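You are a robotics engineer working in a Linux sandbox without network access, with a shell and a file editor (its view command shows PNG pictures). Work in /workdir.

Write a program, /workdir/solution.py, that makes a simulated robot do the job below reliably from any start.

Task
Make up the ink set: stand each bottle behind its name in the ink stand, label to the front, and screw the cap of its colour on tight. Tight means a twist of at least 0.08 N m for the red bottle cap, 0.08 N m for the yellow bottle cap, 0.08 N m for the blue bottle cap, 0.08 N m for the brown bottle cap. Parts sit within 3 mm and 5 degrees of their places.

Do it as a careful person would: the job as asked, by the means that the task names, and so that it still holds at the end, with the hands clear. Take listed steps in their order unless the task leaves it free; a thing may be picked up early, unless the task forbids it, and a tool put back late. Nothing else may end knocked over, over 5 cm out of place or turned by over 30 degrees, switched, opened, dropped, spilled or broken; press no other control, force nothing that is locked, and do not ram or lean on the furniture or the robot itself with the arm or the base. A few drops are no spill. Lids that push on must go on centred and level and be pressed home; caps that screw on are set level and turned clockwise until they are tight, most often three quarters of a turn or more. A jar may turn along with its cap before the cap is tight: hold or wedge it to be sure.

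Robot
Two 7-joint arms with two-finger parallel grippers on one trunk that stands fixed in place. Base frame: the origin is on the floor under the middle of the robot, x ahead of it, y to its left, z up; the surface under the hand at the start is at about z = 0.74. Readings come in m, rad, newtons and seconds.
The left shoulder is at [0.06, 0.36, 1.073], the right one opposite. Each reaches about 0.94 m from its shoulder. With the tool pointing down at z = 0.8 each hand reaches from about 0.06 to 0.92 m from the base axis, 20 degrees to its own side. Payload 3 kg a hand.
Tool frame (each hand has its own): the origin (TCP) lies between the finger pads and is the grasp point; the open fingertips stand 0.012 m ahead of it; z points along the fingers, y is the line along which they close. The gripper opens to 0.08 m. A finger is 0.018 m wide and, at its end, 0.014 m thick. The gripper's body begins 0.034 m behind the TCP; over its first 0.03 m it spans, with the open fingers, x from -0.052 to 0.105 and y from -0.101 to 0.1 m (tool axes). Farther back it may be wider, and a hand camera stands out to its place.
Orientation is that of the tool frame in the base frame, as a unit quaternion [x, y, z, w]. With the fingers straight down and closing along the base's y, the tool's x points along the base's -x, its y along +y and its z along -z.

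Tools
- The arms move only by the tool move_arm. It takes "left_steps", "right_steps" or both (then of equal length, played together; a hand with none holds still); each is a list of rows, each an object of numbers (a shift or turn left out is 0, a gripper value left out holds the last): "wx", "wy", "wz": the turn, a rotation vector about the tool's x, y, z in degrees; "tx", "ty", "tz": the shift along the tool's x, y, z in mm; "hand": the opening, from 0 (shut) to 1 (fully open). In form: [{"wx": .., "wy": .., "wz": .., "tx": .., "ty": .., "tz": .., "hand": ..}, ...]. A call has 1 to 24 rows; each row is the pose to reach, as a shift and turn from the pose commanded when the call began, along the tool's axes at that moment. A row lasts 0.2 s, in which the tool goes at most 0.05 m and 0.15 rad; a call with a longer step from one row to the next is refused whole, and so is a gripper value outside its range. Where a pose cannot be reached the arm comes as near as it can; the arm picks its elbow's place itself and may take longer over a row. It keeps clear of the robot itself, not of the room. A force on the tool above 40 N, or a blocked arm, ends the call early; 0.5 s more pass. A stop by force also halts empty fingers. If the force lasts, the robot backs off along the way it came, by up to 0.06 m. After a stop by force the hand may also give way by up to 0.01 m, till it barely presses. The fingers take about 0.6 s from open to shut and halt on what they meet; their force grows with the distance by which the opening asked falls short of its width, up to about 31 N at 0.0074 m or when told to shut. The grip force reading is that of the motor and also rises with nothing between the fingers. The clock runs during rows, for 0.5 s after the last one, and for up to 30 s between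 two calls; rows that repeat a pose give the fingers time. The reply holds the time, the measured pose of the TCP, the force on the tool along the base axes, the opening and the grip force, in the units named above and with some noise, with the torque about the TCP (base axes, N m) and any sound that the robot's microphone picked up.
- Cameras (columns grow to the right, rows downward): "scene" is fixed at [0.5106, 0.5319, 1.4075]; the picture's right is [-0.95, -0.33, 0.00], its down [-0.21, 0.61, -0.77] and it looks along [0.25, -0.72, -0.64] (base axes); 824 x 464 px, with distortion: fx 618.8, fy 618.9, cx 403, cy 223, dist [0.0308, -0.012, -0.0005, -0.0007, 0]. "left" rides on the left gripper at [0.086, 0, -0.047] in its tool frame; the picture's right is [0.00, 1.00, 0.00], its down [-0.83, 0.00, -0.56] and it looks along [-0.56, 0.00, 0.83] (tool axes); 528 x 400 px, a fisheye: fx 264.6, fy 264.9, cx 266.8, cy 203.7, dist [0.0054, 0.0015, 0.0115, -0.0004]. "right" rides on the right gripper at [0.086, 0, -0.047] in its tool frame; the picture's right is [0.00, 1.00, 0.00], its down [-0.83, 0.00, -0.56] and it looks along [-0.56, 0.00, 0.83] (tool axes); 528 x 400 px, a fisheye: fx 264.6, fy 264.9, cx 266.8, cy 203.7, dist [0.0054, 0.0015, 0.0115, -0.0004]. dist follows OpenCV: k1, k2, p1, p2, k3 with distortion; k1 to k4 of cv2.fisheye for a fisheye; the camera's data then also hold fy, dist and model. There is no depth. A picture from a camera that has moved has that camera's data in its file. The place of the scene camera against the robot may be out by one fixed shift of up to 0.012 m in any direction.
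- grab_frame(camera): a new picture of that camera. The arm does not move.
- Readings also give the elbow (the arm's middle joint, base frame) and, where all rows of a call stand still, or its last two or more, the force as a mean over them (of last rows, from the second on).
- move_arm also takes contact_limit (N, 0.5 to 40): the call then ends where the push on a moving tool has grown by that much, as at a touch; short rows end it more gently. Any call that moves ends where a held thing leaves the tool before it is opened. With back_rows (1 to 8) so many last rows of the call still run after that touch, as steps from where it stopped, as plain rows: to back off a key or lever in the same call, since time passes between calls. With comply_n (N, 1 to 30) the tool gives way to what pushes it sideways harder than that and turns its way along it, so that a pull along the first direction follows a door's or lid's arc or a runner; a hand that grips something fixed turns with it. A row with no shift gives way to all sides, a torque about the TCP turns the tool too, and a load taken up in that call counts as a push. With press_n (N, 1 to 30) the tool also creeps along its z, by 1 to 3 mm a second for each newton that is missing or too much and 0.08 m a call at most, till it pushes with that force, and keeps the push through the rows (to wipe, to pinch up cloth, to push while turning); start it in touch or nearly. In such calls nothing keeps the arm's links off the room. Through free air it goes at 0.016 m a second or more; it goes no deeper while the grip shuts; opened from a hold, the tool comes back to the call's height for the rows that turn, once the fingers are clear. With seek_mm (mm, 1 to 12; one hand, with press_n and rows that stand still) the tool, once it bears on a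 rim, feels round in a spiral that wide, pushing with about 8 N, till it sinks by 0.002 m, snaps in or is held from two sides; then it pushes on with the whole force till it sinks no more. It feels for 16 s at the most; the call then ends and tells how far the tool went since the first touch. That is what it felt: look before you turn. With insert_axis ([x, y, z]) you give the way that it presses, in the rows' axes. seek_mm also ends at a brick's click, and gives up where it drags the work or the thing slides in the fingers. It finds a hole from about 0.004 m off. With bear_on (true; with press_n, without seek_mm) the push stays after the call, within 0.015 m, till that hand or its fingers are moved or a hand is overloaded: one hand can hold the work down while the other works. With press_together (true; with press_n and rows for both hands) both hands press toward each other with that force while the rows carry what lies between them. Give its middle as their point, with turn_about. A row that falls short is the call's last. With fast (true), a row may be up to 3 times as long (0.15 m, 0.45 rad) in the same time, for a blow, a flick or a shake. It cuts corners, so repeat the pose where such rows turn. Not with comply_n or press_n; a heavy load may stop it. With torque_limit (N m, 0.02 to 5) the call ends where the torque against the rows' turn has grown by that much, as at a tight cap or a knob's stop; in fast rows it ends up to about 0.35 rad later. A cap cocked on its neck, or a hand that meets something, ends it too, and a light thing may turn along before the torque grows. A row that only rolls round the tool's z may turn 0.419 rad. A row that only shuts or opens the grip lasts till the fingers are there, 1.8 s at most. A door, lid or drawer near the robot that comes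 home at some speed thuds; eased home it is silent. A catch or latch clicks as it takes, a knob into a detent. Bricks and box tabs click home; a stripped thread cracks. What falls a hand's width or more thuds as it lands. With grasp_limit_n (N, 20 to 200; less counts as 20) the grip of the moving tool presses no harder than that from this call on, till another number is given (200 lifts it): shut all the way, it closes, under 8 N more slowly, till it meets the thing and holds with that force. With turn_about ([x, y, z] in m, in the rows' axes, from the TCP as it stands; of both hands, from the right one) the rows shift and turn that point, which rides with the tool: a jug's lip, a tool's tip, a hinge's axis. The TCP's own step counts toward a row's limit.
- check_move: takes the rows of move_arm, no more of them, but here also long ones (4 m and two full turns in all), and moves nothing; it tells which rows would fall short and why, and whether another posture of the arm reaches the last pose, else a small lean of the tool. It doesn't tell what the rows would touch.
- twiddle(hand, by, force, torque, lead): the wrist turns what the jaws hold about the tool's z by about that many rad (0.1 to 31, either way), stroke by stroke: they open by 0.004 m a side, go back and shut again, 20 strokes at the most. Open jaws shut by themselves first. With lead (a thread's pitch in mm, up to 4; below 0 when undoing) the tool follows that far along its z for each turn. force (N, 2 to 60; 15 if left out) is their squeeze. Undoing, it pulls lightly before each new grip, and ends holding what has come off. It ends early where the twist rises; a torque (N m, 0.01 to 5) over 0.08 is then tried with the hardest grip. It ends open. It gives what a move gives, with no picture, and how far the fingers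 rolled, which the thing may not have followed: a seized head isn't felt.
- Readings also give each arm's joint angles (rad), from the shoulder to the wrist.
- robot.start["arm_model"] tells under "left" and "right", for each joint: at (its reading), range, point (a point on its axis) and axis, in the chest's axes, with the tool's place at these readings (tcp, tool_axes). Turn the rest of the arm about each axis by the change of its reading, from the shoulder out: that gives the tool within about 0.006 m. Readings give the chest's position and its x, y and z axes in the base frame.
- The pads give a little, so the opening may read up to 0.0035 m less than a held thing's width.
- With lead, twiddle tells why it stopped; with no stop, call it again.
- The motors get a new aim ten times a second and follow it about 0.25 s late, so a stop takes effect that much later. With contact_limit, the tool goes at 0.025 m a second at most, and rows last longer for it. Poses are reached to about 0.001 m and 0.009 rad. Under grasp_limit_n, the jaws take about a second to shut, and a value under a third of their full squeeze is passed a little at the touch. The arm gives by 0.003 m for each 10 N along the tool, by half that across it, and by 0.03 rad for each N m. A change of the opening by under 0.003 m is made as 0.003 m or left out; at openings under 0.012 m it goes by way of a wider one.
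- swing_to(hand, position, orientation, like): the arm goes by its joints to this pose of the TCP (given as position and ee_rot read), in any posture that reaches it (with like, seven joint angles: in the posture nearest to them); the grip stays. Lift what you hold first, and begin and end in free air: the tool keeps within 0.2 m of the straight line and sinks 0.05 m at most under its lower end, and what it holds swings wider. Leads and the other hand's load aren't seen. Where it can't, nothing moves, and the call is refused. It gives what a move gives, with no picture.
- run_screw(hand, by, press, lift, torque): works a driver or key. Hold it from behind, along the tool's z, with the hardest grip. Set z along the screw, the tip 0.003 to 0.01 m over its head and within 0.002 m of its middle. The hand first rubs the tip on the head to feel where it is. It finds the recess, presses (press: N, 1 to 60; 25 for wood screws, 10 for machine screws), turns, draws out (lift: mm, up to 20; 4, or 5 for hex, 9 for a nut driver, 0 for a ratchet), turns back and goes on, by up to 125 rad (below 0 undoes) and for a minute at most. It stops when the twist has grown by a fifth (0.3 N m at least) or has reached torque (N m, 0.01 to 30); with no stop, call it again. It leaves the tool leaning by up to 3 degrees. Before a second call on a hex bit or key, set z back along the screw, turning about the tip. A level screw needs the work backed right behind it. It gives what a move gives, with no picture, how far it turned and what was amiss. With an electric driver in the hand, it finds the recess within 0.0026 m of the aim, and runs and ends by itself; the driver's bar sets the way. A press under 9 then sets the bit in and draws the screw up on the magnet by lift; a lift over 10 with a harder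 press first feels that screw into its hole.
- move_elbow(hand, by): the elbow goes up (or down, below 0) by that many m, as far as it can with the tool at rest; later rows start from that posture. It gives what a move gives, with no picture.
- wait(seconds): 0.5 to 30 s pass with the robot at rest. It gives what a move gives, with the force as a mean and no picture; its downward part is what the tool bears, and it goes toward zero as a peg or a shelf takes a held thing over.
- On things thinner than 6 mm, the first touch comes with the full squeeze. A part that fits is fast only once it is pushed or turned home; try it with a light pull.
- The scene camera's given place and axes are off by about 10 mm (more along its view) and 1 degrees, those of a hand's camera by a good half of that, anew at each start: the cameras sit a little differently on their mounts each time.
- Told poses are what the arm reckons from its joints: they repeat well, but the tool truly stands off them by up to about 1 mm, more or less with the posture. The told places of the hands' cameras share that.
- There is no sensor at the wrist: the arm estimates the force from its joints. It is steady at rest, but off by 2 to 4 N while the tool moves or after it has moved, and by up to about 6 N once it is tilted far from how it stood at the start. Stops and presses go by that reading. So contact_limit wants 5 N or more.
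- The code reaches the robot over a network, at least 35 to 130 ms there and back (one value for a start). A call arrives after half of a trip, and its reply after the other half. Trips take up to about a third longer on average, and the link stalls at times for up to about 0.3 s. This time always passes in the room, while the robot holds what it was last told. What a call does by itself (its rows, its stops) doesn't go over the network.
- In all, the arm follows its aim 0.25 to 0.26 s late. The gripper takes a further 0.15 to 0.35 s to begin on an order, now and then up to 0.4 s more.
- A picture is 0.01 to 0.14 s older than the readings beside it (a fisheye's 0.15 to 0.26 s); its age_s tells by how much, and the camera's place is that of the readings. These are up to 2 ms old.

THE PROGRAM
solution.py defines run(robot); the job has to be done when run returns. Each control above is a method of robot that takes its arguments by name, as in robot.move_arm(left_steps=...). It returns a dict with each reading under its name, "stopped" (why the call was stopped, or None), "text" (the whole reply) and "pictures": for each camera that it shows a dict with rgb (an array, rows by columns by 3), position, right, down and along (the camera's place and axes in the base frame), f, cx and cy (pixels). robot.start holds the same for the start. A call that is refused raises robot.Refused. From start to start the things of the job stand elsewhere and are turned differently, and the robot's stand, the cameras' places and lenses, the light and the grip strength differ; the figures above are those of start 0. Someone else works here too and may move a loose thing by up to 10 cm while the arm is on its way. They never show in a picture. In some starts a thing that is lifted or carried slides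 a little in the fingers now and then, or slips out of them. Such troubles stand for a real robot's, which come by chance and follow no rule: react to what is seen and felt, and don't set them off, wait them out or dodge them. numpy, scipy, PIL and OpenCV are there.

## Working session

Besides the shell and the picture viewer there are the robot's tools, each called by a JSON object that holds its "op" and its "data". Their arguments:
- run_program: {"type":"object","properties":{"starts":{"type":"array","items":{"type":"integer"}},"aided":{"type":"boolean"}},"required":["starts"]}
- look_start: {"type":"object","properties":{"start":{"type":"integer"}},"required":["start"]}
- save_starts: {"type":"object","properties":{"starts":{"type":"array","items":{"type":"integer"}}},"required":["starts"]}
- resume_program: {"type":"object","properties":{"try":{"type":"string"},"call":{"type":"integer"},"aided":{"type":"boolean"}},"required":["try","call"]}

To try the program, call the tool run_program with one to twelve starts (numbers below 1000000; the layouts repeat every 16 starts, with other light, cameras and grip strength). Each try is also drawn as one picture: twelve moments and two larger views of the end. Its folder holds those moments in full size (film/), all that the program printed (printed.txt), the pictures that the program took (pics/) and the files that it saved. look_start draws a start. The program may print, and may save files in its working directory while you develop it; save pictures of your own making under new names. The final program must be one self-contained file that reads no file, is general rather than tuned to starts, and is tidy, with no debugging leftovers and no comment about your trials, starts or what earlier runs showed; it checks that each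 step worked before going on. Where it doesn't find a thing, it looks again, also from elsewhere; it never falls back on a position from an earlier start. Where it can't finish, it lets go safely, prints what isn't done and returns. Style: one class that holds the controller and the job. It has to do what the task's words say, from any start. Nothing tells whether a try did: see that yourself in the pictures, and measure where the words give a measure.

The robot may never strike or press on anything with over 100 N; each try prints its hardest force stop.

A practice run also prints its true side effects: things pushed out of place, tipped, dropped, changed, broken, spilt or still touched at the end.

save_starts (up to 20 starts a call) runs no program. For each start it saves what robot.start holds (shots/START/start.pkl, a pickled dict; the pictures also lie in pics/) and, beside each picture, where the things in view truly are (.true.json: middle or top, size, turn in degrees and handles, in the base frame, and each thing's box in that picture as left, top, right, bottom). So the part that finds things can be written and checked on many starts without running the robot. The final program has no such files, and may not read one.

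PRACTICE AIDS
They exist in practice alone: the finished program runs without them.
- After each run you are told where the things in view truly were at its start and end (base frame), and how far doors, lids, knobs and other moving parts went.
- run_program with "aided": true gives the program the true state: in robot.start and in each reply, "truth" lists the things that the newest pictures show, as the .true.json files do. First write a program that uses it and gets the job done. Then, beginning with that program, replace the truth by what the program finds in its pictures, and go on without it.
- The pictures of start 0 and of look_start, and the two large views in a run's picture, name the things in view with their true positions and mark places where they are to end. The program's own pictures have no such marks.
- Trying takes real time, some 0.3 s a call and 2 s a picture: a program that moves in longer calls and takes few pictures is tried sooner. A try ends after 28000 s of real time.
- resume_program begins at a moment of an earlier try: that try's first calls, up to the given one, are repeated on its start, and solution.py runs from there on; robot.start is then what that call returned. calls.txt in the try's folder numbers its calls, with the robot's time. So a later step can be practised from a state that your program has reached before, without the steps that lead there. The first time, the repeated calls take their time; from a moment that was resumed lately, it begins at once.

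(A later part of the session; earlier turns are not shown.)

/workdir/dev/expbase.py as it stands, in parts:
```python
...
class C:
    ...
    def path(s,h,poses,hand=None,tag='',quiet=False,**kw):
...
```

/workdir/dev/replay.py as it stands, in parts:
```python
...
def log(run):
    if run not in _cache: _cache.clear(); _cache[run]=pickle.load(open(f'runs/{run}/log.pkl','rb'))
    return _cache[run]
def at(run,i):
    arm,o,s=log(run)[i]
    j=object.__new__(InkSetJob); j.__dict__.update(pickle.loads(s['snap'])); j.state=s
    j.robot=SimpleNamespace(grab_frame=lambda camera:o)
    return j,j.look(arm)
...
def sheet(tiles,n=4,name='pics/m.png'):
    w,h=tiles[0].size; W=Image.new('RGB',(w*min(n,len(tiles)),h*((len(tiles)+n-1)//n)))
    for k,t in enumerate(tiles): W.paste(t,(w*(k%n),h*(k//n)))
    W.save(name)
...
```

```bash
cd /workdir && cat src/d_job.py src/e_run.py
```

```text
    # ---------------------------------------------------------------- finding the way about

    @staticmethod
    def viewpoint(arm, point, height, turn=0):
        """A pose as nearly over a point as the arm reaches, turned from the arm's direction."""
        reach = (point - SHOULDERS[arm])[:2]
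        place = SHOULDERS[arm][:2] + unit(reach) * min(np.linalg.norm(reach), 0.78)
        return np.array([*place, height, bearing(reach) + turn, 0, 0])

    def find_stand(self):
        """Look over the bench with both hands till the stand is seen; gives the pictures."""
        views, best = [], 0
        for x, y, height in ((0.58, 0.18, 1.0), (0.66, 0.16, 0.98), (0.54, 0.3, 1.05)):
            for arm, side in ARMS.items():
                self.move(arm, np.array([x, side * y, height, -10 * side, 15, 0]))
                views.append(self.look(arm))
                self.park(arm)
                score, stand = self.search_stand(views[-1])
                if score > max(best, 0.55):
                    best, self.stand = score, stand
            if best:
                return views
        raise RuntimeError("the ink stand is not to be seen")

    def calibrate(self, arm):
        """Find how a hand's camera sits on its mount from several pictures of the stand."""
        for height in (0.905, 0.93):
            front = self.on_stand((-0.04, 0, 0))
            poses = [self.viewpoint(arm, front, height, turn) for turn in (-55, 0, 55)]
            leant = poses[1] * (1, 1, 1, 0.5, 1, 1) + (0, 0, -0.02, 0, 18, 0)
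            leant[:3] += turn_z(poses[1][3]) @ (0.03, 0, 0)
            views, pads = [], []
            for pose, opening in zip((*poses, leant), (0.08, 0.02, 0.08, 0.04)):
                self.grip(arm, opening)
                self.move(arm, pose)
                views.append(self.look(arm))
                pad = placed(PAD_EDGES, (0, self.opening(arm) / 2, 0), np.eye(3))
                pads.append(placed(np.vstack([pad, pad * (1, -1, 1)]), *self.tool(arm)))
            self.park(arm)
            if self.fit_mount(views, pads):
                return views
        raise RuntimeError(f"the {arm} camera does not make out the stand")

    def get_bearings(self):
        """Measure the stand, the cameras and the leaflet, and note the bottles and caps."""
        for arm in reversed(ARMS):
            self.park(arm)
        overviews = self.find_stand()
        close_views = self.calibrate("right") + self.calibrate("left")
        for view in overviews + close_views:
            self.balance(view)
        self.read_tags(close_views)
        self.locate_leaflet(overviews)
        for view in overviews + close_views:
            self.note(view)

    def look_from(self, arm, pose):
        """Note what shows from a pose, if the hand gets there."""
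        if self.travel(arm, pose):
            self.note(self.look(arm))

    def search(self, things):
        """Look from more and more places till the things have been found."""
        for height, turn in ((0.93, 0), (0.89, 70), (0.89, -70)):
            spots = self.on_stand(lattice((-0.14, -0.02), (0.24, 0.08, -0.08, -0.24), 0))
            spots = list(spots.reshape(-1, 3))
            while spots and any(thing.foot is None for thing in things):
                hand = min(self.pose.values(), key=lambda pose: pose[2])
                spot = spots.pop(np.argmin(np.linalg.norm(spots - hand[:3], axis=1)))
                arm = "left" if spot[1] > 0 else "right"
                self.look_from(arm, self.viewpoint(arm, spot, height, turn))

    def find_label(self, bottle):
        """Take the camera round a bottle till its label shows."""
        for turn in (90, 0, -90, -180, -135, -45, 45):
            if bottle.foot is None or bottle.heading is not None:
                return
            arm = "left" if bottle.foot[1] > -0.05 else "right"
            self.look_from(arm, self.viewpoint(arm, bottle.foot, 0.865, turn * ARMS[arm]))

    # ---------------------------------------------------------------- picking and placing

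    def pick(self, plan):
        """Come down on a thing, looking again on the way, and grip it; tells whether it is held."""
        arm, thing, pose = plan.arm, plan.thing, plan.pick.copy()
        opening = GRIPS[thing.kind].opening
        self.grip(arm, opening)
        if not self.travel(arm, raised(pose, 0.06)):
            return False
        self.note(self.look(arm))
        for height in (0.026, 0):
            if thing.foot is None or np.linalg.norm((thing.foot - pose[:3])[:2]) > 0.008:
                return False
            pose[:2] = thing.foot[:2]
            clear = self.possible(arm, pose[None], self.hand_boxes(opening),
                                  self.obstacles(without=[thing], spare=0.001))[0]
            if not (clear and self.move(arm, raised(pose, height), contact_limit=TOUCH)):
                return False
            if height:
                fit = self.measure_near(self.look(arm), thing, thing.foot,
                                        turn_z(thing.heading or 0), ON_BENCH)
                thing.foot, thing.heading = (fit.foot, fit.heading) if fit else (None, None)
        self.grip(arm, 0)
        if self.holds(arm, thing) and self.take_measure(arm, thing):
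            return True
        self.grip(arm, opening)
        self.lose(thing)
        return False

    def take_measure(self, arm, thing):
        """Record how a thing that still stands upright sits in the closed hand."""
        view = self.look(arm)
        place, axes = self.tool(arm)
        centred = thing.foot - axes[:, 1] * ((thing.foot - place) @ axes[:, 1])
        fit = self.measure_near(view, thing, centred, turn_z(thing.heading or 0),
                                GRIPS[thing.kind].spread)
        if fit:
            thing.stage = "held"
            foot, turn = (fit.foot - place) @ axes, axes.T @ fit.axes
            self.held = SimpleNamespace(arm=arm, thing=thing, foot=foot, axes=turn,
                                        gripped=(foot, turn))
        return bool(fit)

    def check_load(self, view):
        """Measure how the load has moved since it was gripped; tells whether it was made out."""
        thing, grip = self.held.thing, GRIPS[self.held.thing.kind]
        (place, axes), (foot, turn) = self.tool(view.arm), self.held.gripped
        fit = self.measure_near(view, thing, place + axes @ foot, axes @ turn, grip.spread,
                                rises=np.linspace(0, -SAG, 6))
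        if not fit:
            return False
        tilting = np.add(grip.spread, (0, 0, 0, 0.5, 4, 0))
        tilted = self.measure(view, thing, fit.foot, fit.axes, tilting) or fit
        if tilted.axes[:, 2] @ fit.axes[:, 2] < np.cos(np.radians(grip.tilt)):
            fit = tilted
        self.held.foot, self.held.axes = (fit.foot - place) @ axes, axes.T @ fit.axes
        return True

    def pose_for(self, pose, foot, heading):
        """The pose near the given one in which the load stands upright on `foot`."""
        pose = pose.copy()
        for _ in range(2):
            axes = orientation(pose) @ self.held.axes
            pose[4] += np.degrees(np.arcsin(axes[:, 2] @ turn_z(pose[3])[:, 0]))
            if self.held.thing.kind == "bottle":
                pose[3] += wrap(heading - bearing(axes[:, 0]))
        pose[:3] = foot - orientation(pose) @ self.held.foot
        return pose

    @staticmethod
    def lose(thing):
        """Note that a thing is not where it was thought to be and has to be looked for."""
        thing.stage, thing.foot, thing.heading = "loose", None, None

    def still_held(self):
        """Whether there is a load; one that has slipped out is looked for from above."""
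        if self.held and self.opening(self.held.arm) < 0.008:
            arm, thing, self.held = self.held.arm, self.held.thing, None
            self.lose(thing)
            self.grip(arm, GRIPS[thing.kind].opening)
            self.move(arm, raised(self.pose[arm], 0.06))
            self.note(self.look(arm))
        return self.held is not None

    def release(self, stage, opening):
        """Take the push off the load, so that the fingers don't spring down, and let it go."""
        arm, thing = self.held.arm, self.held.thing
        self.move(arm, raised(self.pose[arm], self.tool(arm)[0][2] - self.pose[arm][2]), rest=0)
        thing.foot, axes = self.load_frame()
        thing.stage, thing.seen_from = stage, np.inf
        thing.heading = bearing(axes[:, 0]) if thing.kind == "bottle" else None
        if stage == "loose":
            thing.foot[2] = BENCH
        self.grip(arm, opening)
        self.held = None
        self.move(arm, raised(self.pose[arm], 0.03), step=0.015)

    def lower(self, pose):
        """Gently lower the load till it is borne; gives how far it stays above the pose."""
        arm = self.held.arm
        self.move(arm, raised(pose, -0.003), step=0.0015, rest=0, contact_limit=TOUCH)
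        return self.tool(arm)[0][2] - pose[2]

    def put_down(self, pose, foot, heading):
        """Stand the load on the bench."""
        arm = self.held.arm
        arrived = self.travel(arm, raised(self.pose_for(pose, foot, heading), SAG + 0.003))
        if not (self.still_held() and arrived):
            return
        self.check_load(self.look(arm))
        pose = self.pose_for(pose, foot, heading)
        self.move(arm, raised(pose, 0.012))
        if self.still_held():
            self.lower(pose)
        if self.still_held():
            self.release("loose", GRIPS[self.held.thing.kind].opening)

    def line_up(self, plan, hover, nudge):
        """Measure load and stand, and hover over the load's place; gives its pose there or None."""
        view = self.look(plan.arm)
        if not (self.still_held() and self.check_load(view)):
            return None
        rise = self.refit_stand(view)
        foot = self.pocket(plan.thing.colour, plan.target.foot[2] + rise)
        pose = self.pose_for(plan.put, foot + turn_z(plan.put[3]) @ nudge, self.stand[3])
        if not self.possible(plan.arm, pose[None], self.hand_boxes(self.opening(plan.arm)),
                             self.around_home(plan.thing))[0]:
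            return None
        self.settle(plan.arm, raised(pose, hover))
        return pose if self.still_held() else None

    def seat_bottle(self, plan):
        """Lower the held bottle into its pocket, easing it in where it catches."""
        arm, depth = plan.arm, STAND_TOP - POCKET_FLOOR
        pose = self.pose_for(plan.put, plan.target.foot, plan.target.heading)
        if not self.travel(arm, raised(pose, depth + SAG + 0.002)):
            return
        for nudge in NUDGES:
            pose = self.line_up(plan, depth + 0.005, nudge)
            if pose is None:
                return
            left = self.lower(pose)
            for _ in range(2):
                if not self.still_held() or not SEATED < left < depth - 0.001:
                    break
                self.move(arm, *raised(pose, left) + EASING, step=0.003, rest=0)
                left = self.lower(pose)
            if not self.still_held():
                return
            if left < depth - 0.007:
                self.release("placed", STROKE_OPENING)
                self.check_bottle(self.look(arm), plan.thing)
                return
            self.move(arm, raised(pose, depth + 0.007), step=0.01)

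    def check_bottle(self, view, bottle):
        """See that a bottle stands right down in its pocket; else it counts as loose again."""
        rise = self.refit_stand(view)
        bottle.foot, bottle.heading = self.pocket(bottle.colour, POCKET_FLOOR), self.stand[3]
        fit = self.measure_near(view, bottle, bottle.foot + (0, 0, rise), turn_z(bottle.heading),
                                AT_HOME, rises=(0, 0.004, 0.008))
        if fit and fit.foot[2] - rise > POCKET_FLOOR + SEATED:
            bottle.stage, bottle.foot = "loose", fit.foot

    def set_cap(self, plan):
        """Set the held cap level on its bottle's neck and start it on the thread."""
        arm, hover = plan.arm, 0.012
        above = raised(self.pose_for(plan.put, plan.target.foot, 0), hover + 0.006)
        if not self.travel(arm, above):
            return
        for nudge in NUDGES:
            pose = self.line_up(plan, hover, nudge)
            if pose is None:
                return
            left = self.lower(pose)
            if not self.still_held():
                return
            if left < -0.002:
                self.lose(self.things["bottle", plan.thing.colour])
                return
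            if left <= SEATED:
                # The thread may have taken, and lifting the cap now would lift the bottle.
                turned = raised(pose, left - THREAD_PITCH / 12) - (0, 0, 0, 30, 0, 0)
                clear = self.possible(arm, between([pose, turned], 0.01, 5),
                                      self.hand_boxes(STROKE_OPENING), self.around_home(plan.thing))
                if clear.all():
                    self.move(arm, turned, rest=0)
                self.release("placed", STROKE_OPENING)
                return
            self.move(arm, raised(pose, hover + 0.004), step=0.01)

    def transfer(self, plan):
        """Carry out a plan; what can't be delivered is stood back where it came from."""
        arm, thing = plan.arm, plan.thing
        thing.tries += 1
        if not self.pick(plan):
            self.move(arm, raised(self.pose[arm], 0.04))
            if thing.foot is None:
                self.note(self.look(arm))
            return
        self.move(arm, raised(self.pose[arm], 0.012), step=0.006, rest=0)
        if self.still_held() and self.holds(arm, thing):
            if not plan.target.fixed:
                self.put_down(plan.put, plan.target.foot, plan.target.heading)
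            elif thing.kind == "bottle":
                self.seat_bottle(plan)
            else:
                self.set_cap(plan)
        if self.still_held():
            self.put_down(plan.pick, plan.source.foot, plan.source.heading)
        if self.still_held():
            raise RuntimeError(f"no way to put the {thing.colour} {thing.kind} down")

    # ---------------------------------------------------------------- screwing

    def cap_lift(self, arm, cap):
        """How far a cap on its bottle is from being screwed home; None if it isn't there."""
        view = self.look(arm)
        home = CAP_HOME + self.refit_stand(view)
        feet = self.pocket(cap.colour, home) + lattice(0, 0, np.arange(0, 0.009, 0.002))
        fit = self.measure_best(view, cap, feet, np.eye(3), AT_HOME)
        if fit is None:
            return None
        cap.foot = self.pocket(cap.colour, fit.foot[2])
        return fit.foot[2] - home

    def stroke(self, arm, cap, start, end, force):
        """Grip a cap, turn it and let go; gives the twist that it bore, or None if it is gone.

        The twist is the amount by which the torque on the hand drops as the fingers open.
        """
        self.move(arm, start, rest=0)
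        self.grip(arm, 0, force)
        gripped = self.holds(arm, cap)
        if gripped:
            self.move(arm, end, rest=0)
        torque = self.robot.wait(seconds=0.5)[f"{arm}_wrist_torque"][2]
        self.grip(arm, STROKE_OPENING)
        return torque - self.state[f"{arm}_wrist_torque"][2] if gripped else None

    def tighten(self, arm, cap, start, end, lift):
        """Turn a cap through its lift and on till it bears the twist; tells whether it does.

        Friction in the arm hides some of the twist, so it is felt at three angles of the wrist.
        """
        sweep = start[3] - end[3]
        short = (end - start) * min(20 / sweep, 1)
        needed = 360 * lift / THREAD_PITCH + 60
        for turned in np.arange(sweep, max(needed, 0) + 600, sweep):
            force = 20 if turned < needed + 360 else 200
            twists = [self.stroke(arm, cap, start, end, force)]
            if twists[0] is None:
                return False
            if turned >= needed:
                twists += [self.stroke(arm, cap, pose, pose + short, force) or 0
                           for pose in ((start + end - short) / 2, start)]
                if np.median(twists) > TIGHT:
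                    return True
        return False

    def screw(self, cap):
        """Turn a cap stroke by stroke till it is felt to be tight and seen to be down."""
        cap.tries += 1
        arm, start, end = self.plan_strokes(cap)
        self.grip(arm, STROKE_OPENING)
        if not self.travel(arm, raised(start, 0.03)):
            return
        lift = self.cap_lift(arm, cap)
        if lift is None:
            self.lose(cap)
            return
        start[:2] = end[:2] = cap.foot[:2]
        self.settle(arm, raised(start, 0.025))
        tight = (self.move(arm, start, contact_limit=TOUCH)
                 and self.tighten(arm, cap, start, end, lift))
        self.move(arm, raised(self.pose[arm], 0.03), step=0.015)
        lift = self.cap_lift(arm, cap)
        if tight and lift is not None and lift < 0.003:
            cap.stage = "tight"

    # ---------------------------------------------------------------- the job

    def pending(self, kind, stage):
        return [thing for thing in self.things.values()
                if (thing.kind, thing.stage) == (kind, stage) and thing.tries < TRIES
                and (kind == "bottle" or self.things["bottle", thing.colour].stage == "placed")]

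    def suppose_home(self, thing):
        """Take it that a thing which is nowhere on the bench has dropped into its place.

        The next step with it begins with a close look, which bears that out or not.
        """
        thing.tries += 2
        thing.foot = self.home(thing).foot
        if thing.kind == "bottle":
            thing.heading = self.stand[3]
        else:
            thing.stage = "placed"

    def advance(self):
        """Take the next step: bottles first, then cap after cap. Tells whether there was one."""
        bottles = self.pending("bottle", "loose")
        if not bottles and self.pending("cap", "placed"):
            self.screw(self.pending("cap", "placed")[0])
            return True
        things = bottles or self.pending("cap", "loose")
        if not things:
            return False
        self.search(things)
        for thing in things:
            if thing.foot is None:
                self.suppose_home(thing)
            elif thing.kind == "bottle":
                self.find_label(thing)
        known = [thing for thing in things if thing.stage == "loose" and thing.foot is not None
                 and (thing.kind == "cap" or thing.heading is not None)]
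        plan = self.plan(known) if known else None
        if plan:
            self.transfer(plan)
        else:
            for thing in things:
                if thing.stage == "loose":
                    self.lose(thing)
                    thing.tries += 2
        return True

    def let_go(self):
        """Stand a load down where it is and take both hands away."""
        if self.held:
            arm = self.held.arm
            self.lower(raised(self.pose[arm], BENCH - self.load_frame()[0][2]))
            self.release("loose", GRIPS[self.held.thing.kind].opening)
        for arm in sorted(ARMS, key=lambda arm: self.pose[arm][2]):
            self.park(arm)

    def run(self):
        try:
            self.get_bearings()
            while self.advance():
                pass
        except (RuntimeError, self.robot.Refused) as error:
            print(f"Stopped: {error}")
        self.let_go()
        goals = {"bottle": ("placed", "in its pocket"), "cap": ("tight", "screwed on tight")}
        undone = [f"the {thing.colour} {thing.kind} is not {goals[thing.kind][1]}"
                  for thing in self.things.values() if thing.stage != goals[thing.kind][0]]
        print("Not done: " + "; ".join(undone) if undone else "The ink set is made up.")


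def run(robot):
    InkSetJob(robot).run()
```

```bash
cd /workdir && ls runs/021_start91 runs/021_start91/film | head -50 && head -80 runs/021_start91/trace.txt && cat dev/devtail.py
```

```text
runs/021_start91:
calls.txt
film
film.png
log.pkl
pics
printed.txt
solution.py
trace.txt

runs/021_start91/film:
00_0s.png
01_37s.png
02_78s.png
03_125s.png
04_179s.png
05_256s.png
06_319s.png
07_447s.png
08_615s.png
09_762s.png
10_895s.png
11_1006s.png
  18.6  FIND_STAND = (array([766.,  80., 768.,   0.]), '') 
  43.2  CALIBRATE right = (array([780.9,  78.9, 768. ,  -0.2]), array([ 2.8, -4. , -2.3, -9. , -1.3, -0.6])) 
  64.9  CALIBRATE left = (array([779.7,  79. , 768. ,  -0. ]), array([ 5.9,  5.8, -1.7, -6.5, -5.7, -0.6])) 
  64.9  NOTE view0 red bottle None -> [691.5 358.4 740. ] None
  64.9  NOTE view0 yellow bottle None -> [699.8 140.7 740. ] None
  64.9  NOTE view0 blue bottle None -> [660.  252.9 740. ] None
  64.9  NOTE view0 brown bottle None -> [724.2 248.6 740. ] None
  64.9  NOTE view0 yellow cap None -> [664.8  36.3 740. ] None
  64.9  NOTE view0 brown cap None -> [626.8 -23.2 740. ] None
  64.9  NOTE view1 red cap None -> [ 641.7 -197.5  740. ] None
  64.9  NOTE view1 blue cap None -> [ 722.2 -121.9  740. ] None
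  70.4  LOOK_FROM left [691.5 358.4 865.   89.9   0.    0. ] = None 
  74.4   NOTE view11 red bottle [691.7 358.5 740. ] -> [691.7 359.1 740. ] -20.1184
  74.4  LOOK_FROM left [691.7 358.5 865.   -0.1   0.    0. ] = None 
  77.9  LOOK_FROM left [701.1 141.2 865.   71.2   0.    0. ] = None 
  81.9   NOTE view13 brown bottle [724.5 249.  740. ] -> [723.8 248.6 740. ] -18.4645
  81.9  LOOK_FROM left [699.9 140.7 865.  -18.9   0.    0. ] = None 
  85.9  LOOK_FROM left [ 699.9  141.1  865.  -108.9    0.     0. ] = None 
  89.8   NOTE view15 yellow bottle [700.1 140.8 740. ] -> [699.9 140.9 740. ] -168.4474
  89.8  LOOK_FROM left [ 700.1  140.8  865.  -198.9    0.     0. ] = None 
  99.2  LOOK_FROM left [660.7 252.5 865.   79.9   0.    0. ] = None 
 103.2   NOTE view17 blue bottle [659.7 252.9 740. ] -> [660.  253.2 740. ] -2.0870
 103.2  LOOK_FROM left [659.7 252.9 865.  -10.1   0.    0. ] = None 
 103.2  PLAN (red bottle,yellow bottle,blue bottle,brown bottle) = plan(yellow bottle left home [ 699.9  140.9  808.5 -168.4    0.     0. ] -> [779.7 105.  816.5  -0.    0.    0. ]) cpu 0.2
 113.3   measure view19 yellow bottle fit([700.1 140.7 740. ] h-168.5 tilt[-0. -0.] n44 1.00)
 117.1   measure view20 yellow bottle fit([699.8 140.9 739.7] h-168.5 tilt[-0.  0.] n44 1.00)
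 117.1  PICK = True 
 125.1  measure view21 yellow bottle fit([779.8 104.6 783.5] h0.3 tilt[-0.1 -0. ] n44 1.00)
 125.1  measure view21 yellow bottle fit([779.8 104.6 783.3] h0.2 tilt[ 0.1 -0. ] n44 1.00)
 125.1  TRUE SLIDE yellow bottle view21 [ 0.7  2.1 -0.1] tilt 0
 125.1  stand view21 [ 0.1 -0.1 -0.4  0. ]
 126.6  TRUE OFFSET yellow bottle left [779.4 105.3 816.7  -0.5   0.1   0. ] [0. 0.] -90.0 0 z 0.808
 131.1  LOWER [779.4 105.3 816.7  -0.5   0.1   0. ] = -0.0005 
 134.6  RELEASE placed 0.0370 = None 
 134.6   stand view22 [-0.   0.1 -0.7 -0. ]
 134.6   measure view22 yellow bottle fit([779.7 105.3 747.1] h-0.1 tilt[ 0. -0.] n44 1.00)
 134.6  CHECK_BOTTLE view22 yellow bottle = None 
 134.6  PLAN (red bottle,blue bottle,brown bottle) = plan(brown bottle left home [723.3 248.6 809.6 -18.5   8.    0. ] -> [779.8   1.1 817.6  -0.    8.    0. ]) cpu 0.1
 141.2   measure view24 brown bottle fit([723.9 249.2 740. ] h-18.3 tilt[ 0. -0.] n44 1.00)
 144.4   measure view25 brown bottle fit([724.4 249.1 739.2] h-18.6 tilt[ 0. -0.] n44 1.00)
 144.4  PICK = True 
 147.2  MOVE left False [779.    1.1 854.5   0.2   8.    0. ] err [-58.7 200.6   0.3] [  0.1   0.  -15.8] F [-0.1, 1.8, 0.2] Tz 0.06 op 0.0 stopped in row 5 (left hand): the held thing left the tool; the comman 
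 147.2  DROPPED brown bottle [720.3 201.7 854.8 -15.8   8.    0. ] 0.0
 150.0  NOTE view26 blue bottle [660.1 253.6 740. ] -> [653.3 253.5 740. ] None
 152.0  LOOK_FROM left [759.8 159.1 930.  -16.    0.    0. ] = None 
 154.4   NOTE view28 blue bottle [653.3 253.5 740. ] -> [653.3 253.5 740. ] -10.7974
 154.4  LOOK_FROM left [639.8 159.1 930.  -19.1   0.    0. ] = None 
 157.2  LOOK_FROM left [639.9 319.1 930.   -4.    0.    0. ] = None 
 159.5  LOOK_FROM left [759.9 319.1 930.   -3.3   0.    0. ] = None 
 167.7  LOOK_FROM right [754.   -3.9 930.   27.2   0.    0. ] = None 
 170.1  LOOK_FROM right [639.8  -0.9 930.   31.8   0.    0. ] = None 
 172.8  LOOK_FROM right [ 639.7 -160.9  930.    19.     0.     0. ] = None 
 175.2  LOOK_FROM right [ 759.7 -160.9  930.    15.9    0.     0. ] = None 
 178.8  LOOK_FROM right [ 759.7 -160.9  890.    85.9    0.     0. ] = None 
 181.1  LOOK_FROM right [ 639.7 -160.9  890.    89.     0.     0. ] = None 
 183.9  LOOK_FROM right [639.8  -0.9 890.  101.8   0.    0. ] = None 
 186.2  LOOK_FROM right [754.   -3.9 890.   97.2   0.    0. ] = None 
 196.2  LOOK_FROM left [759.8 159.1 890.   54.    0.    0. ] = None 
 198.5  LOOK_FROM left [639.8 159.1 890.   50.9   0.    0. ] = None 
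 201.2  LOOK_FROM left [639.9 319.1 890.   66.    0.    0. ] = None 
 203.6  LOOK_FROM left [759.9 319.1 890.   66.7   0.    0. ] = None 
 209.3  LOOK_FROM left [759.9 319.1 890.  -73.3   0.    0. ] = None 
 211.7  LOOK_FROM left [639.9 319.1 890.  -74.    0.    0. ] = None 
 214.5  LOOK_FROM left [639.8 159.1 890.  -89.1   0.    0. ] = None 
 216.8  LOOK_FROM left [759.8 159.1 890.  -86.    0.    0. ] = None 
 227.1  LOOK_FROM right [754.   -3.9 890.  -42.8   0.    0. ] = None 
 229.4  LOOK_FROM right [639.8  -0.9 890.  -38.2   0.    0. ] = None 
 232.2  LOOK_FROM right [ 639.7 -160.9  890.   -51.     0.     0. ] = None 
 234.6  LOOK_FROM right [ 759.7 -160.9  890.   -54.1    0.     0. ] = None 
 234.6  PLAN (red bottle,blue bottle,brown bottle) = plan(blue bottle left home [652.8 254.1 810.4 -40.8  15.    0. ] -> [779.8  53.1 818.4 -30.   15.    0. ]) cpu 0.1
 245.8   measure view52 blue bottle fit([653.2 254.2 739.9] h-10.4 tilt[ 0. -0.] n44 1.00)
 249.8   measure view53 blue bottle fit([653.3 254.1 739.5] h-10.2 tilt[ 0. -0.] n44 1.00)
 249.8  PICK = True 
 255.6  measure view54 blue bottle fit([780.1  52.9 784.2] h-0.3 tilt[-0.1  0.4] n43 0.98)
 255.6  measure view54 blue bottle fit([779.9  53.1 784.1] h-0.3 tilt[0.2 0.2] n42 0.95)
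 255.6  stand view54 [ 0.2  0.1 -0.5 -0. ]
 257.1  TRUE OFFSET blue bottle left [779.6  53.6 818.6 -30.4  14.9   0. ] [0. 1.] -90.0 0 z 0.808
 261.5  LOWER [779.6  53.6 818.6 -30.4  14.9   0. ] = -0.0000 
 265.0  RELEASE placed 0.0370 = None 
 265.0   stand view55 [ 0.2  0.1 -0.6  0.1]


import pickle, time, traceback
np.set_printoptions(precision=1, suppress=True, linewidth=220)
def _f(v):
    if isinstance(v, SimpleNamespace):
        if hasattr(v, 'pick'): return f"plan({v.thing.colour} {v.thing.kind} {v.arm} {'home' if v.target.fixed else 'spot'} {_f(v.pick)} -> {_f(v.put)})"
        if hasattr(v, 'kind'): return f"{v.colour} {v.kind}"
        if hasattr(v, 'share'): return f"fit({v.foot*1000} h{v.heading or 0:.1f} tilt{np.degrees(v.axes[:2,2])} n{v.count} {v.share:.2f})"
        if hasattr(v, 'rgb'): return f"view{v.index}"
        return 'ns'
    if isinstance(v, np.ndarray):
        if v.shape == (6,): return str(v * [1000, 1000, 1000, 1, 1, 1])
        if v.shape == (3,): return str(v * 1000)
        return 'arr'
    if isinstance(v, (float, np.floating)): return f"{v:.4f}"
    if isinstance(v, (list, tuple)): return '(' + ','.join(_f(a) for a in v) + ')'
    return str(v)
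class Dev(InkSetJob):
    depth = 0
    def __init__(self, robot):
        super().__init__(robot); self.log = []
    def say(self, *a): print(f"{self.state['t']:6.1f}", ' ' * self.depth, *a)
    def look(self, arm):
        robot = self.robot; job = self
        class Tap:
            def grab_frame(s, camera):
                o = robot.grab_frame(camera=camera)
                snap = pickle.dumps({k: v for k, v in job.__dict__.items() if k not in ('robot', 'log', 'state')})
                job.log.append((arm, dict(o), dict({k: v for k, v in job.state.items() if k != 'pictures'}, snap=snap))); return o
        self.robot = Tap()
        try: view = super().look(arm)
        finally: self.robot = robot
        view.index = len(self.log) - 1
        return view
    def move(self, arm, *goals, **kw):
        ok = super().move(arm, *goals, **kw)
        o = self.state
        extra = [l[:120] for l in o['text'].split('\n') if not l.startswith(('t:', 'left', 'right', 'chest', 'stopped'))]
        if not ok or extra or 'torque_limit' in kw:
            p, R = self.tool(arm)
            self.say('MOVE', arm, ok, _f(goals[-1]), 'err', (p - goals[-1][:3]) * 1000, Rotation.from_matrix(R @ orientation(goals[-1]).T).as_rotvec(degrees=True), 'F', o[arm + '_ft_force'], 'Tz', o[arm + '_wrist_torque'][2], 'op', o[arm + '_opening'], (o['stopped'] or '')[:70], extra or '')
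        return ok
    def note(self, view):
        before = {k: (t.foot, t.heading) for k, t in self.things.items()}
        super().note(view)
        for k, t in self.things.items():
            f, h = before[k]
            if (f is None) != (t.foot is None) or (f is not None and np.linalg.norm(f - t.foot) > 0.006) or (h is None) != (t.heading is None):
                self.say('NOTE', _f(view), _f(t), _f(f), '->', _f(t.foot), _f(t.heading))
    def check_load(self, view):
        f, R = self.held.foot, self.held.axes
        ok = super().check_load(view)
        now = self.true_in_hand(self.held.thing, view.arm)
        if now is not None and self.gripped is not None:
            d = self.tool(view.arm)[1] @ (now[0] - self.gripped[0]) * 1000
            if np.linalg.norm(d) > 1.8 or now[1] > 2: self.say('TRUE SLIDE', _f(self.held.thing), _f(view), d, 'tilt', now[1])
        if not ok or np.linalg.norm(f - self.held.foot) > 0.0015 or Rotation.from_matrix(self.held.axes @ R.T).magnitude() > 0.04:
            A = self.tool(view.arm)[1]
            self.say('SLID' if ok else 'LOAD NOT SEEN', _f(view), A @ (self.held.foot - f) * 1000, Rotation.from_matrix(A @ self.held.axes @ R.T @ A.T).as_rotvec(degrees=True))
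        return ok
    def true_in_hand(self, thing, arm):
        name = thing.colour if thing.kind == 'cap' else dict(red='madder', yellow='weld', blue='woad', brown='walnut')[thing.colour]
        T = [t for t in self.log[-1][1].get('truth', []) if t['name'].startswith(name)]
        p, R = self.tool(arm)
        return ((np.array(T[0]['centre']) - p) @ R, T[0]['tilt']) if T else None
    def take_measure(self, arm, thing):
        r = super().take_measure(arm, thing); self.gripped = self.true_in_hand(thing, arm); return r
    def still_held(self):
        h = self.held
        if h and not self.holds(h.arm, h.thing): self.say('DROPPED' if self.opening(h.arm) < 0.008 else 'HANGING', _f(h.thing), _f(self.pose[h.arm]), self.opening(h.arm))
        return super().still_held()
    def refit_stand(self, view):
        s = self.stand; r = super().refit_stand(view); self.say('stand', _f(view), (self.stand - s + (0, 0, r, 0)) * [1000, 1000, 1000, 1] if s is not self.stand else 'NO FIT'); return r
    def route(self, arm, goal):
        w = super().route(arm, goal)
        if w is None: self.say('NO ROUTE', arm, _f(self.pose[arm]), _f(goal))
        return w
    def measure(self, view, thing, *a, **k):
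        r = super().measure(view, thing, *a, **k)
        if not self.quiet: self.say('measure', _f(view), _f(thing), _f(r))
        return r
    quiet = False
    def measure_best(self, view, thing, *a, **k):
        self.quiet = True; r = super().measure_best(view, thing, *a, **k); self.quiet = False
        self.say('measure_best', _f(view), _f(thing), _f(r)); return r
    def stroke(self, *a):
        r = super().stroke(*a); self.twists = getattr(self, 'twists', []) + [r and round(r, 2)]; return r
    def tighten0(self, *a):
        self.twists = []; r = InkSetJob.tighten(self, *a); self.say('TWISTS', self.twists); return r
    def line_up(self, plan, *a, **k):
        r = super().line_up(plan, *a, **k)
        if r is not None and 'truth' in self.robot.start:
            T = {t['name']: t for t in self.robot.grab_frame(camera=plan.arm)['truth']}
            self.T = {**getattr(self, 'T', {}), **T}
            st = [t for n, t in self.T.items() if n.startswith('ink stand')]
            me = [t for n, t in T.items() if n.startswith(plan.thing.colour if plan.thing.kind == 'cap' else dict(red='madder', yellow='weld', blue='woad', brown='walnut')[plan.thing.colour])]
            if st and me:
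                c = np.array(st[0]['centre'])[:2] + (0, self.slots[plan.thing.colour] * POCKET_PITCH)
                self.say('TRUE OFFSET', _f(plan.thing), plan.arm, _f(r), (np.array(me[0]['centre'])[:2] - c) * 1000, me[0]['yaw'], me[0]['tilt'], 'z', me[0]['centre'][2])
            else: self.say('TRUE ?', list(T))
        return r
def _trace(name):
    base = getattr(InkSetJob, name)
    def method(self, *a, **k):
        self.depth += 1; t = time.process_time()
        try: r = base(self, *a, **k)
        finally: self.depth -= 1
        self.say(name.upper(), *[_f(v) for v in a if not hasattr(v, 'pick')], '=', _f(r) if name not in ('calibrate', 'find_stand') else (self.stand * [1000, 1000, 1000, 1], self.mount[a[0]] * 1000 if a else ''), f"cpu {time.process_time()-t:.1f}" if name == 'plan' else '')
        return r
    setattr(Dev, name, method)
for _n in ['plan', 'pick', 'lower', 'check_bottle', 'plan_strokes', 'cap_lift', 'screw', 'calibrate', 'find_stand', 'release', 'look_from']: _trace(_n)
Dev.tighten = Dev.tighten0
INJECT = {}
class Dropper:
    """opens the fingers at a random row of a carry"""
    def __init__(self, robot):
        self.robot = robot; self.start = robot.start; self.Refused = robot.Refused; self.held = None; self.count = {'cap': 0, 'bottle': 0}
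        self.rng = np.random.default_rng(int(abs(robot.start['left_position'][0] * 1e4 + robot.start['right_position'][1] * 1e7)) + INJECT.get('seed', 0))
    def __getattr__(self, n): return getattr(self.robot, n)
    def move_arm(self, **k):
        job = self.job
        if job.held is not self.held:
            self.held = job.held; self.left = None
            if job.held and self.count[job.held.thing.kind] < INJECT.get(job.held.thing.kind, 0) and job.held.thing.tries == 1:
                self.left = self.rng.uniform(*INJECT.get('rows', (0, 1)))
        rows = job.held and k.get(job.held.arm + '_steps')
        if rows and self.left is not None and 'hand' not in rows[0] and job.carrying:
            if True:
                key = job.held.arm + '_steps'; th = job.held.thing
                n = int(self.left * job.carrying) - job.done
                job.done += len(rows)
                if n < len(rows):
                    self.left = None; self.count[th.kind] += 1; n = max(n - 1, 0)
                    k[key] = rows[:n] + [dict(r, hand=0.6) for r in rows[n:n + 4]]
                    self.robot.move_arm(**k); self.robot.wait(seconds=1.5)
                    o = dict(self.robot.move_arm(**{key: [{'hand': 0}]})); o['stopped'] = 'injected drop'
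                    if 'truth' in self.start:
                        name = th.colour if th.kind == 'cap' else dict(red='madder', yellow='weld', blue='woad', brown='walnut')[th.colour]
                        T = [t for c in ('scene', job.held.arm) for t in self.robot.grab_frame(camera=c)['truth'] if t['name'].startswith(name)]
                        job.say('INJECTED', th.colour, th.kind, 'hand', job.off_stand(np.array(o[job.held.arm + '_position'])) * 1000, [(job.off_stand(np.array(t['centre'])) * 1000, t['tilt'], t['yaw']) for t in T[:1]])
                    return o
        return self.robot.move_arm(**k)
_move = Dev.move
def _carry(self, arm, *goals, **kw):
    self.carrying = len(between([self.pose[arm], *goals], kw['step'], 8)) + 2 if self.held and len(goals) == 4 else 0; self.done = 0
    return _move(self, arm, *goals, **kw)
Dev.move = _carry
def run(robot):
    import sys, io, contextlib
    if INJECT: robot = Dropper(robot)
    job = Dev(robot)
    if INJECT: robot.job = job
    buffer = io.StringIO()
    try:
        with contextlib.redirect_stdout(buffer):
            try: job.run()
            except Exception: print(traceback.format_exc())
    finally:
        text = buffer.getvalue(); open('trace.txt', 'w').write(text)
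        pickle.dump(job.log, open('log.pkl', 'wb'))
        print({w: text.count(w) for w in ['SLID ', 'TRUE SLIDE', 'DROPPED', 'NO ROUTE', 'NOT SEEN', 'PICK = False', 'LOOK_FROM', 'LOWER']}, text.strip().split('\n')[-1][:300])
```

```bash
cd /workdir && cat dev/replay.py dev/ed.py dev/sum.sh build.sh; ls dev; ls runs | tail -15
```

```text
import sys,pickle,numpy as np; sys.path.insert(0,'dev')
from inkv import *
from PIL import Image, ImageDraw
np.set_printoptions(precision=2,suppress=True,linewidth=200)
_cache={}
def log(run):
    if run not in _cache: _cache.clear(); _cache[run]=pickle.load(open(f'runs/{run}/log.pkl','rb'))
    return _cache[run]
def at(run,i):
    arm,o,s=log(run)[i]
    j=object.__new__(InkSetJob); j.__dict__.update(pickle.loads(s['snap'])); j.state=s
    j.robot=SimpleNamespace(grab_frame=lambda camera:o)
    return j,j.look(arm)
def overlay(j,v,edges,size=200,zoom=3,channel=None,reach=3,centre=None,screens=()):
    px=j.project(v,edges[:,0]); c=(px.mean(0) if centre is None else centre).astype(int); o=c-size//2
    im=Image.fromarray(v.rgb.astype(np.uint8)).crop((*o,*(o+size))).resize((size*zoom,)*2,Image.BICUBIC); d=ImageDraw.Draw(im)
    e,n,g=j.find_edges(v,edges,reach,channel); vis=j.visible(v,edges[:,0],screens)
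    for p,q,gg,ok in zip(px,e,g,vis):
        p=(p-o+.5)*zoom; q=(q-o+.5)*zoom
        d.ellipse([*(p-1.2),*(p+1.2)],fill=(0,255,0) if ok else (0,0,255))
        if ok and gg>3.5: d.ellipse([*(q-1),*(q+1)],fill=(255,0,255))
    return im.rotate(180)
def thing_edges(j,v,kind,foot,axes,label=True):
    e=silhouette(kind,(j.camera(v)[0]-foot)@axes)
    return placed(np.vstack([e,LABEL_EDGES]) if kind=='bottle' and label else e,foot,axes)
def sheet(tiles,n=4,name='pics/m.png'):
    w,h=tiles[0].size; W=Image.new('RGB',(w*min(n,len(tiles)),h*((len(tiles)+n-1)//n)))
    for k,t in enumerate(tiles): W.paste(t,(w*(k%n),h*(k//n)))
    W.save(name)
NAME=dict(red='madder', yellow='weld', blue='woad', brown='walnut')
def true_of(run,i,th):
    T=[x for x in log(run)[i][1].get('truth',[]) if x['name'].startswith(th.colour if th.kind=='cap' else NAME[th.colour])]
    return T[0] if T else None
def recal(run,arm):
    i0=[i for i,e in enumerate(log(run)) if e[0]==arm and i>=2][:4]
    vs=[];pads=[]
    for i in i0:
        j,v=at(run,i); vs.append(v)
        pad = placed(PAD_EDGES, (0, j.opening(arm) / 2, 0), np.eye(3))
        pads.append(placed(np.vstack([pad, pad * (1, -1, 1)]), *j.tool(arm)))
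    j.fit_mount(vs,pads); return j.mount[arm]
def sub(path, old, new, count=1):
    s=open(path).read(); assert s.count(old)>=1, (path, old[:70]); open(path,'w').write(s.replace(old,new,count))
def method(path, name, new):
    """replace a whole method by name"""
    import re
    s=open(path).read()
    m=re.search(r'(    @staticmethod\n)?    def '+name+r'\(.*?(?=\n    (?:def |@staticmethod|# -----)|\Z)', s, re.S)
    assert m, name
    open(path,'w').write(s[:m.start()]+new.strip('\n')+'\n'+s[m.end():] if new.strip() else s[:m.start()]+s[m.end()+1:])
#!/bin/bash
# notable events of runs
for r in "$@"; do echo "== $r"; grep -E "SLID|DROPPED|NO ROUTE|NOT SEEN|PICK = False|measure.* None|measure_best.*bottle|NO FIT|= False|Stopped|Error|LOWER.*= (0.00[2-9]|0.0[1-9]|-0.00[2-9])|PLAN .*= None|sound|thud" $r/trace.txt | cut -c1-${W:-170}; done
#!/bin/bash
cd /workdir
cat src/a_head.py src/b_see.py src/c_move.py src/d_job.py > dev/inkv.py
if [ "$1" = final ]; then cat dev/inkv.py src/e_run.py > solution.py; else cat dev/inkv.py dev/devtail.py > solution.py; [ -n "$1" ] && echo "$1" >> solution.py; fi
python -c "import solution"
cal_label.py
cal_pad.py
cal_pad2.py
cal_pad3.py
cal_pad4.py
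cal_rim.py
cam.py
data.py
devtail.py
e1.py
e2.py
e3.py
e4.py
e5.py
e6.py
e7.py
ed.py
ev_hand.py
expbase.py
inkv.py
mos.py
mounts.pkl
r1.py
r10.py
r11.py
r12.py
r2.py
r3.py
r4.py
r5.py
r6.py
r7.py
r8.py
r9.py
replay.py
sum.sh
t1.py
t10.py
t11.py
t12.py
t13.py
t14.py
t15.py
t16.py
t17.py
t18.py
t19.py
t2.py
t20.py
t21.py
t22.py
t3.py
t4.py
t5.py
t6.py
t7.py
t8.py
t9.py
v1.py
019_start87
019_start88
020_start87
021_start100
021_start103
021_start89
021_start90
021_start91
021_start93
021_start94
021_start95
021_start96
021_start97
021_start98
021_start99
```

```bash
cd /workdir && cat > /tmp/v.py <<'E'
import sys; sys.path.insert(0,'dev')
from replay import *
run='021_start91'
tiles=[]
for i in (25,26,28,29,30,41):
    j,v=at(run,i); tiles.append(Image.fromarray(v.rgb.astype(np.uint8)).rotate(180))
    print(i,[ (t['name'],t['centre'],t['yaw'],t['tilt'],t.get('size')) for t in log(run)[i][1].get('truth',[]) if 'walnut' in t['name']])
sheet(tiles,3)
print(log(run)[26][1]['truth'][0])
E
python /tmp/v.py; cat runs/021_start91/printed.txt | tail -30; grep -n "" runs/021_start91/calls.txt | sed -n 95,135p | cut -c1-200
```

```text
25 [('walnut ink bottle', [0.724, 0.25, 0.775], -108.0, 0, [0.036, 0.036, 0.07])]
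26 [('walnut ink bottle', [0.698, 0.247, 0.775], -124.0, 49, [0.036, 0.036, 0.07])]
28 [('walnut ink bottle', [0.698, 0.247, 0.775], -124.0, 49, [0.036, 0.036, 0.07])]
29 [('walnut ink bottle', [0.698, 0.247, 0.775], -124.0, 49, [0.036, 0.036, 0.07])]
30 [('walnut ink bottle', [0.698, 0.247, 0.775], -124.0, 49, [0.036, 0.036, 0.07])]
41 [('walnut ink bottle', [0.698, 0.247, 0.775], -124.0, 49, [0.036, 0.036, 0.07])]
{'name': 'madder ink bottle', 'centre': [0.692, 0.36, 0.775], 'size': [0.036, 0.036, 0.07], 'yaw': -110.0, 'tilt': 0, 'foot_top_z': [0.74, 0.81]}
{'SLID ': 0, 'TRUE SLIDE': 1, 'DROPPED': 1, 'NO ROUTE': 0, 'NOT SEEN': 0, 'PICK = False': 4, 'LOOK_FROM': 80, 'LOWER': 6} Not done: the brown bottle is not in its pocket; the brown cap is not screwed on tight
95:95 167.7 s move_arm
96:96 167.8 s grab_frame
97:97 170.1 s move_arm
98:98 170.1 s grab_frame
99:99 172.8 s move_arm
100:100 172.9 s grab_frame
101:101 175.2 s move_arm
102:102 175.3 s grab_frame
103:103 178.8 s move_arm
104:104 178.8 s grab_frame
105:105 181.1 s move_arm
106:106 181.2 s grab_frame
107:107 183.9 s move_arm
108:108 184.0 s grab_frame
109:109 186.2 s move_arm
110:110 186.3 s grab_frame
111:111 189.2 s move_arm
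112:112 192.0 s move_arm
113:113 196.2 s move_arm
114:114 196.2 s grab_frame
115:115 198.5 s move_arm
116:116 198.6 s grab_frame
117:117 201.2 s move_arm
118:118 201.3 s grab_frame
119:119 203.6 s move_arm
120:120 203.6 s grab_frame
121:121 206.5 s move_arm
122:122 209.3 s move_arm
123:123 209.4 s grab_frame
124:124 211.7 s move_arm
125:125 211.7 s grab_frame
126:126 214.5 s move_arm
127:127 214.6 s grab_frame
128:128 216.8 s move_arm
129:129 216.9 s grab_frame
130:130 221.2 s move_arm
131:131 224.3 s move_arm
132:132 227.1 s move_arm
133:133 227.2 s grab_frame
134:134 229.4 s move_arm
135:135 229.5 s grab_frame
```

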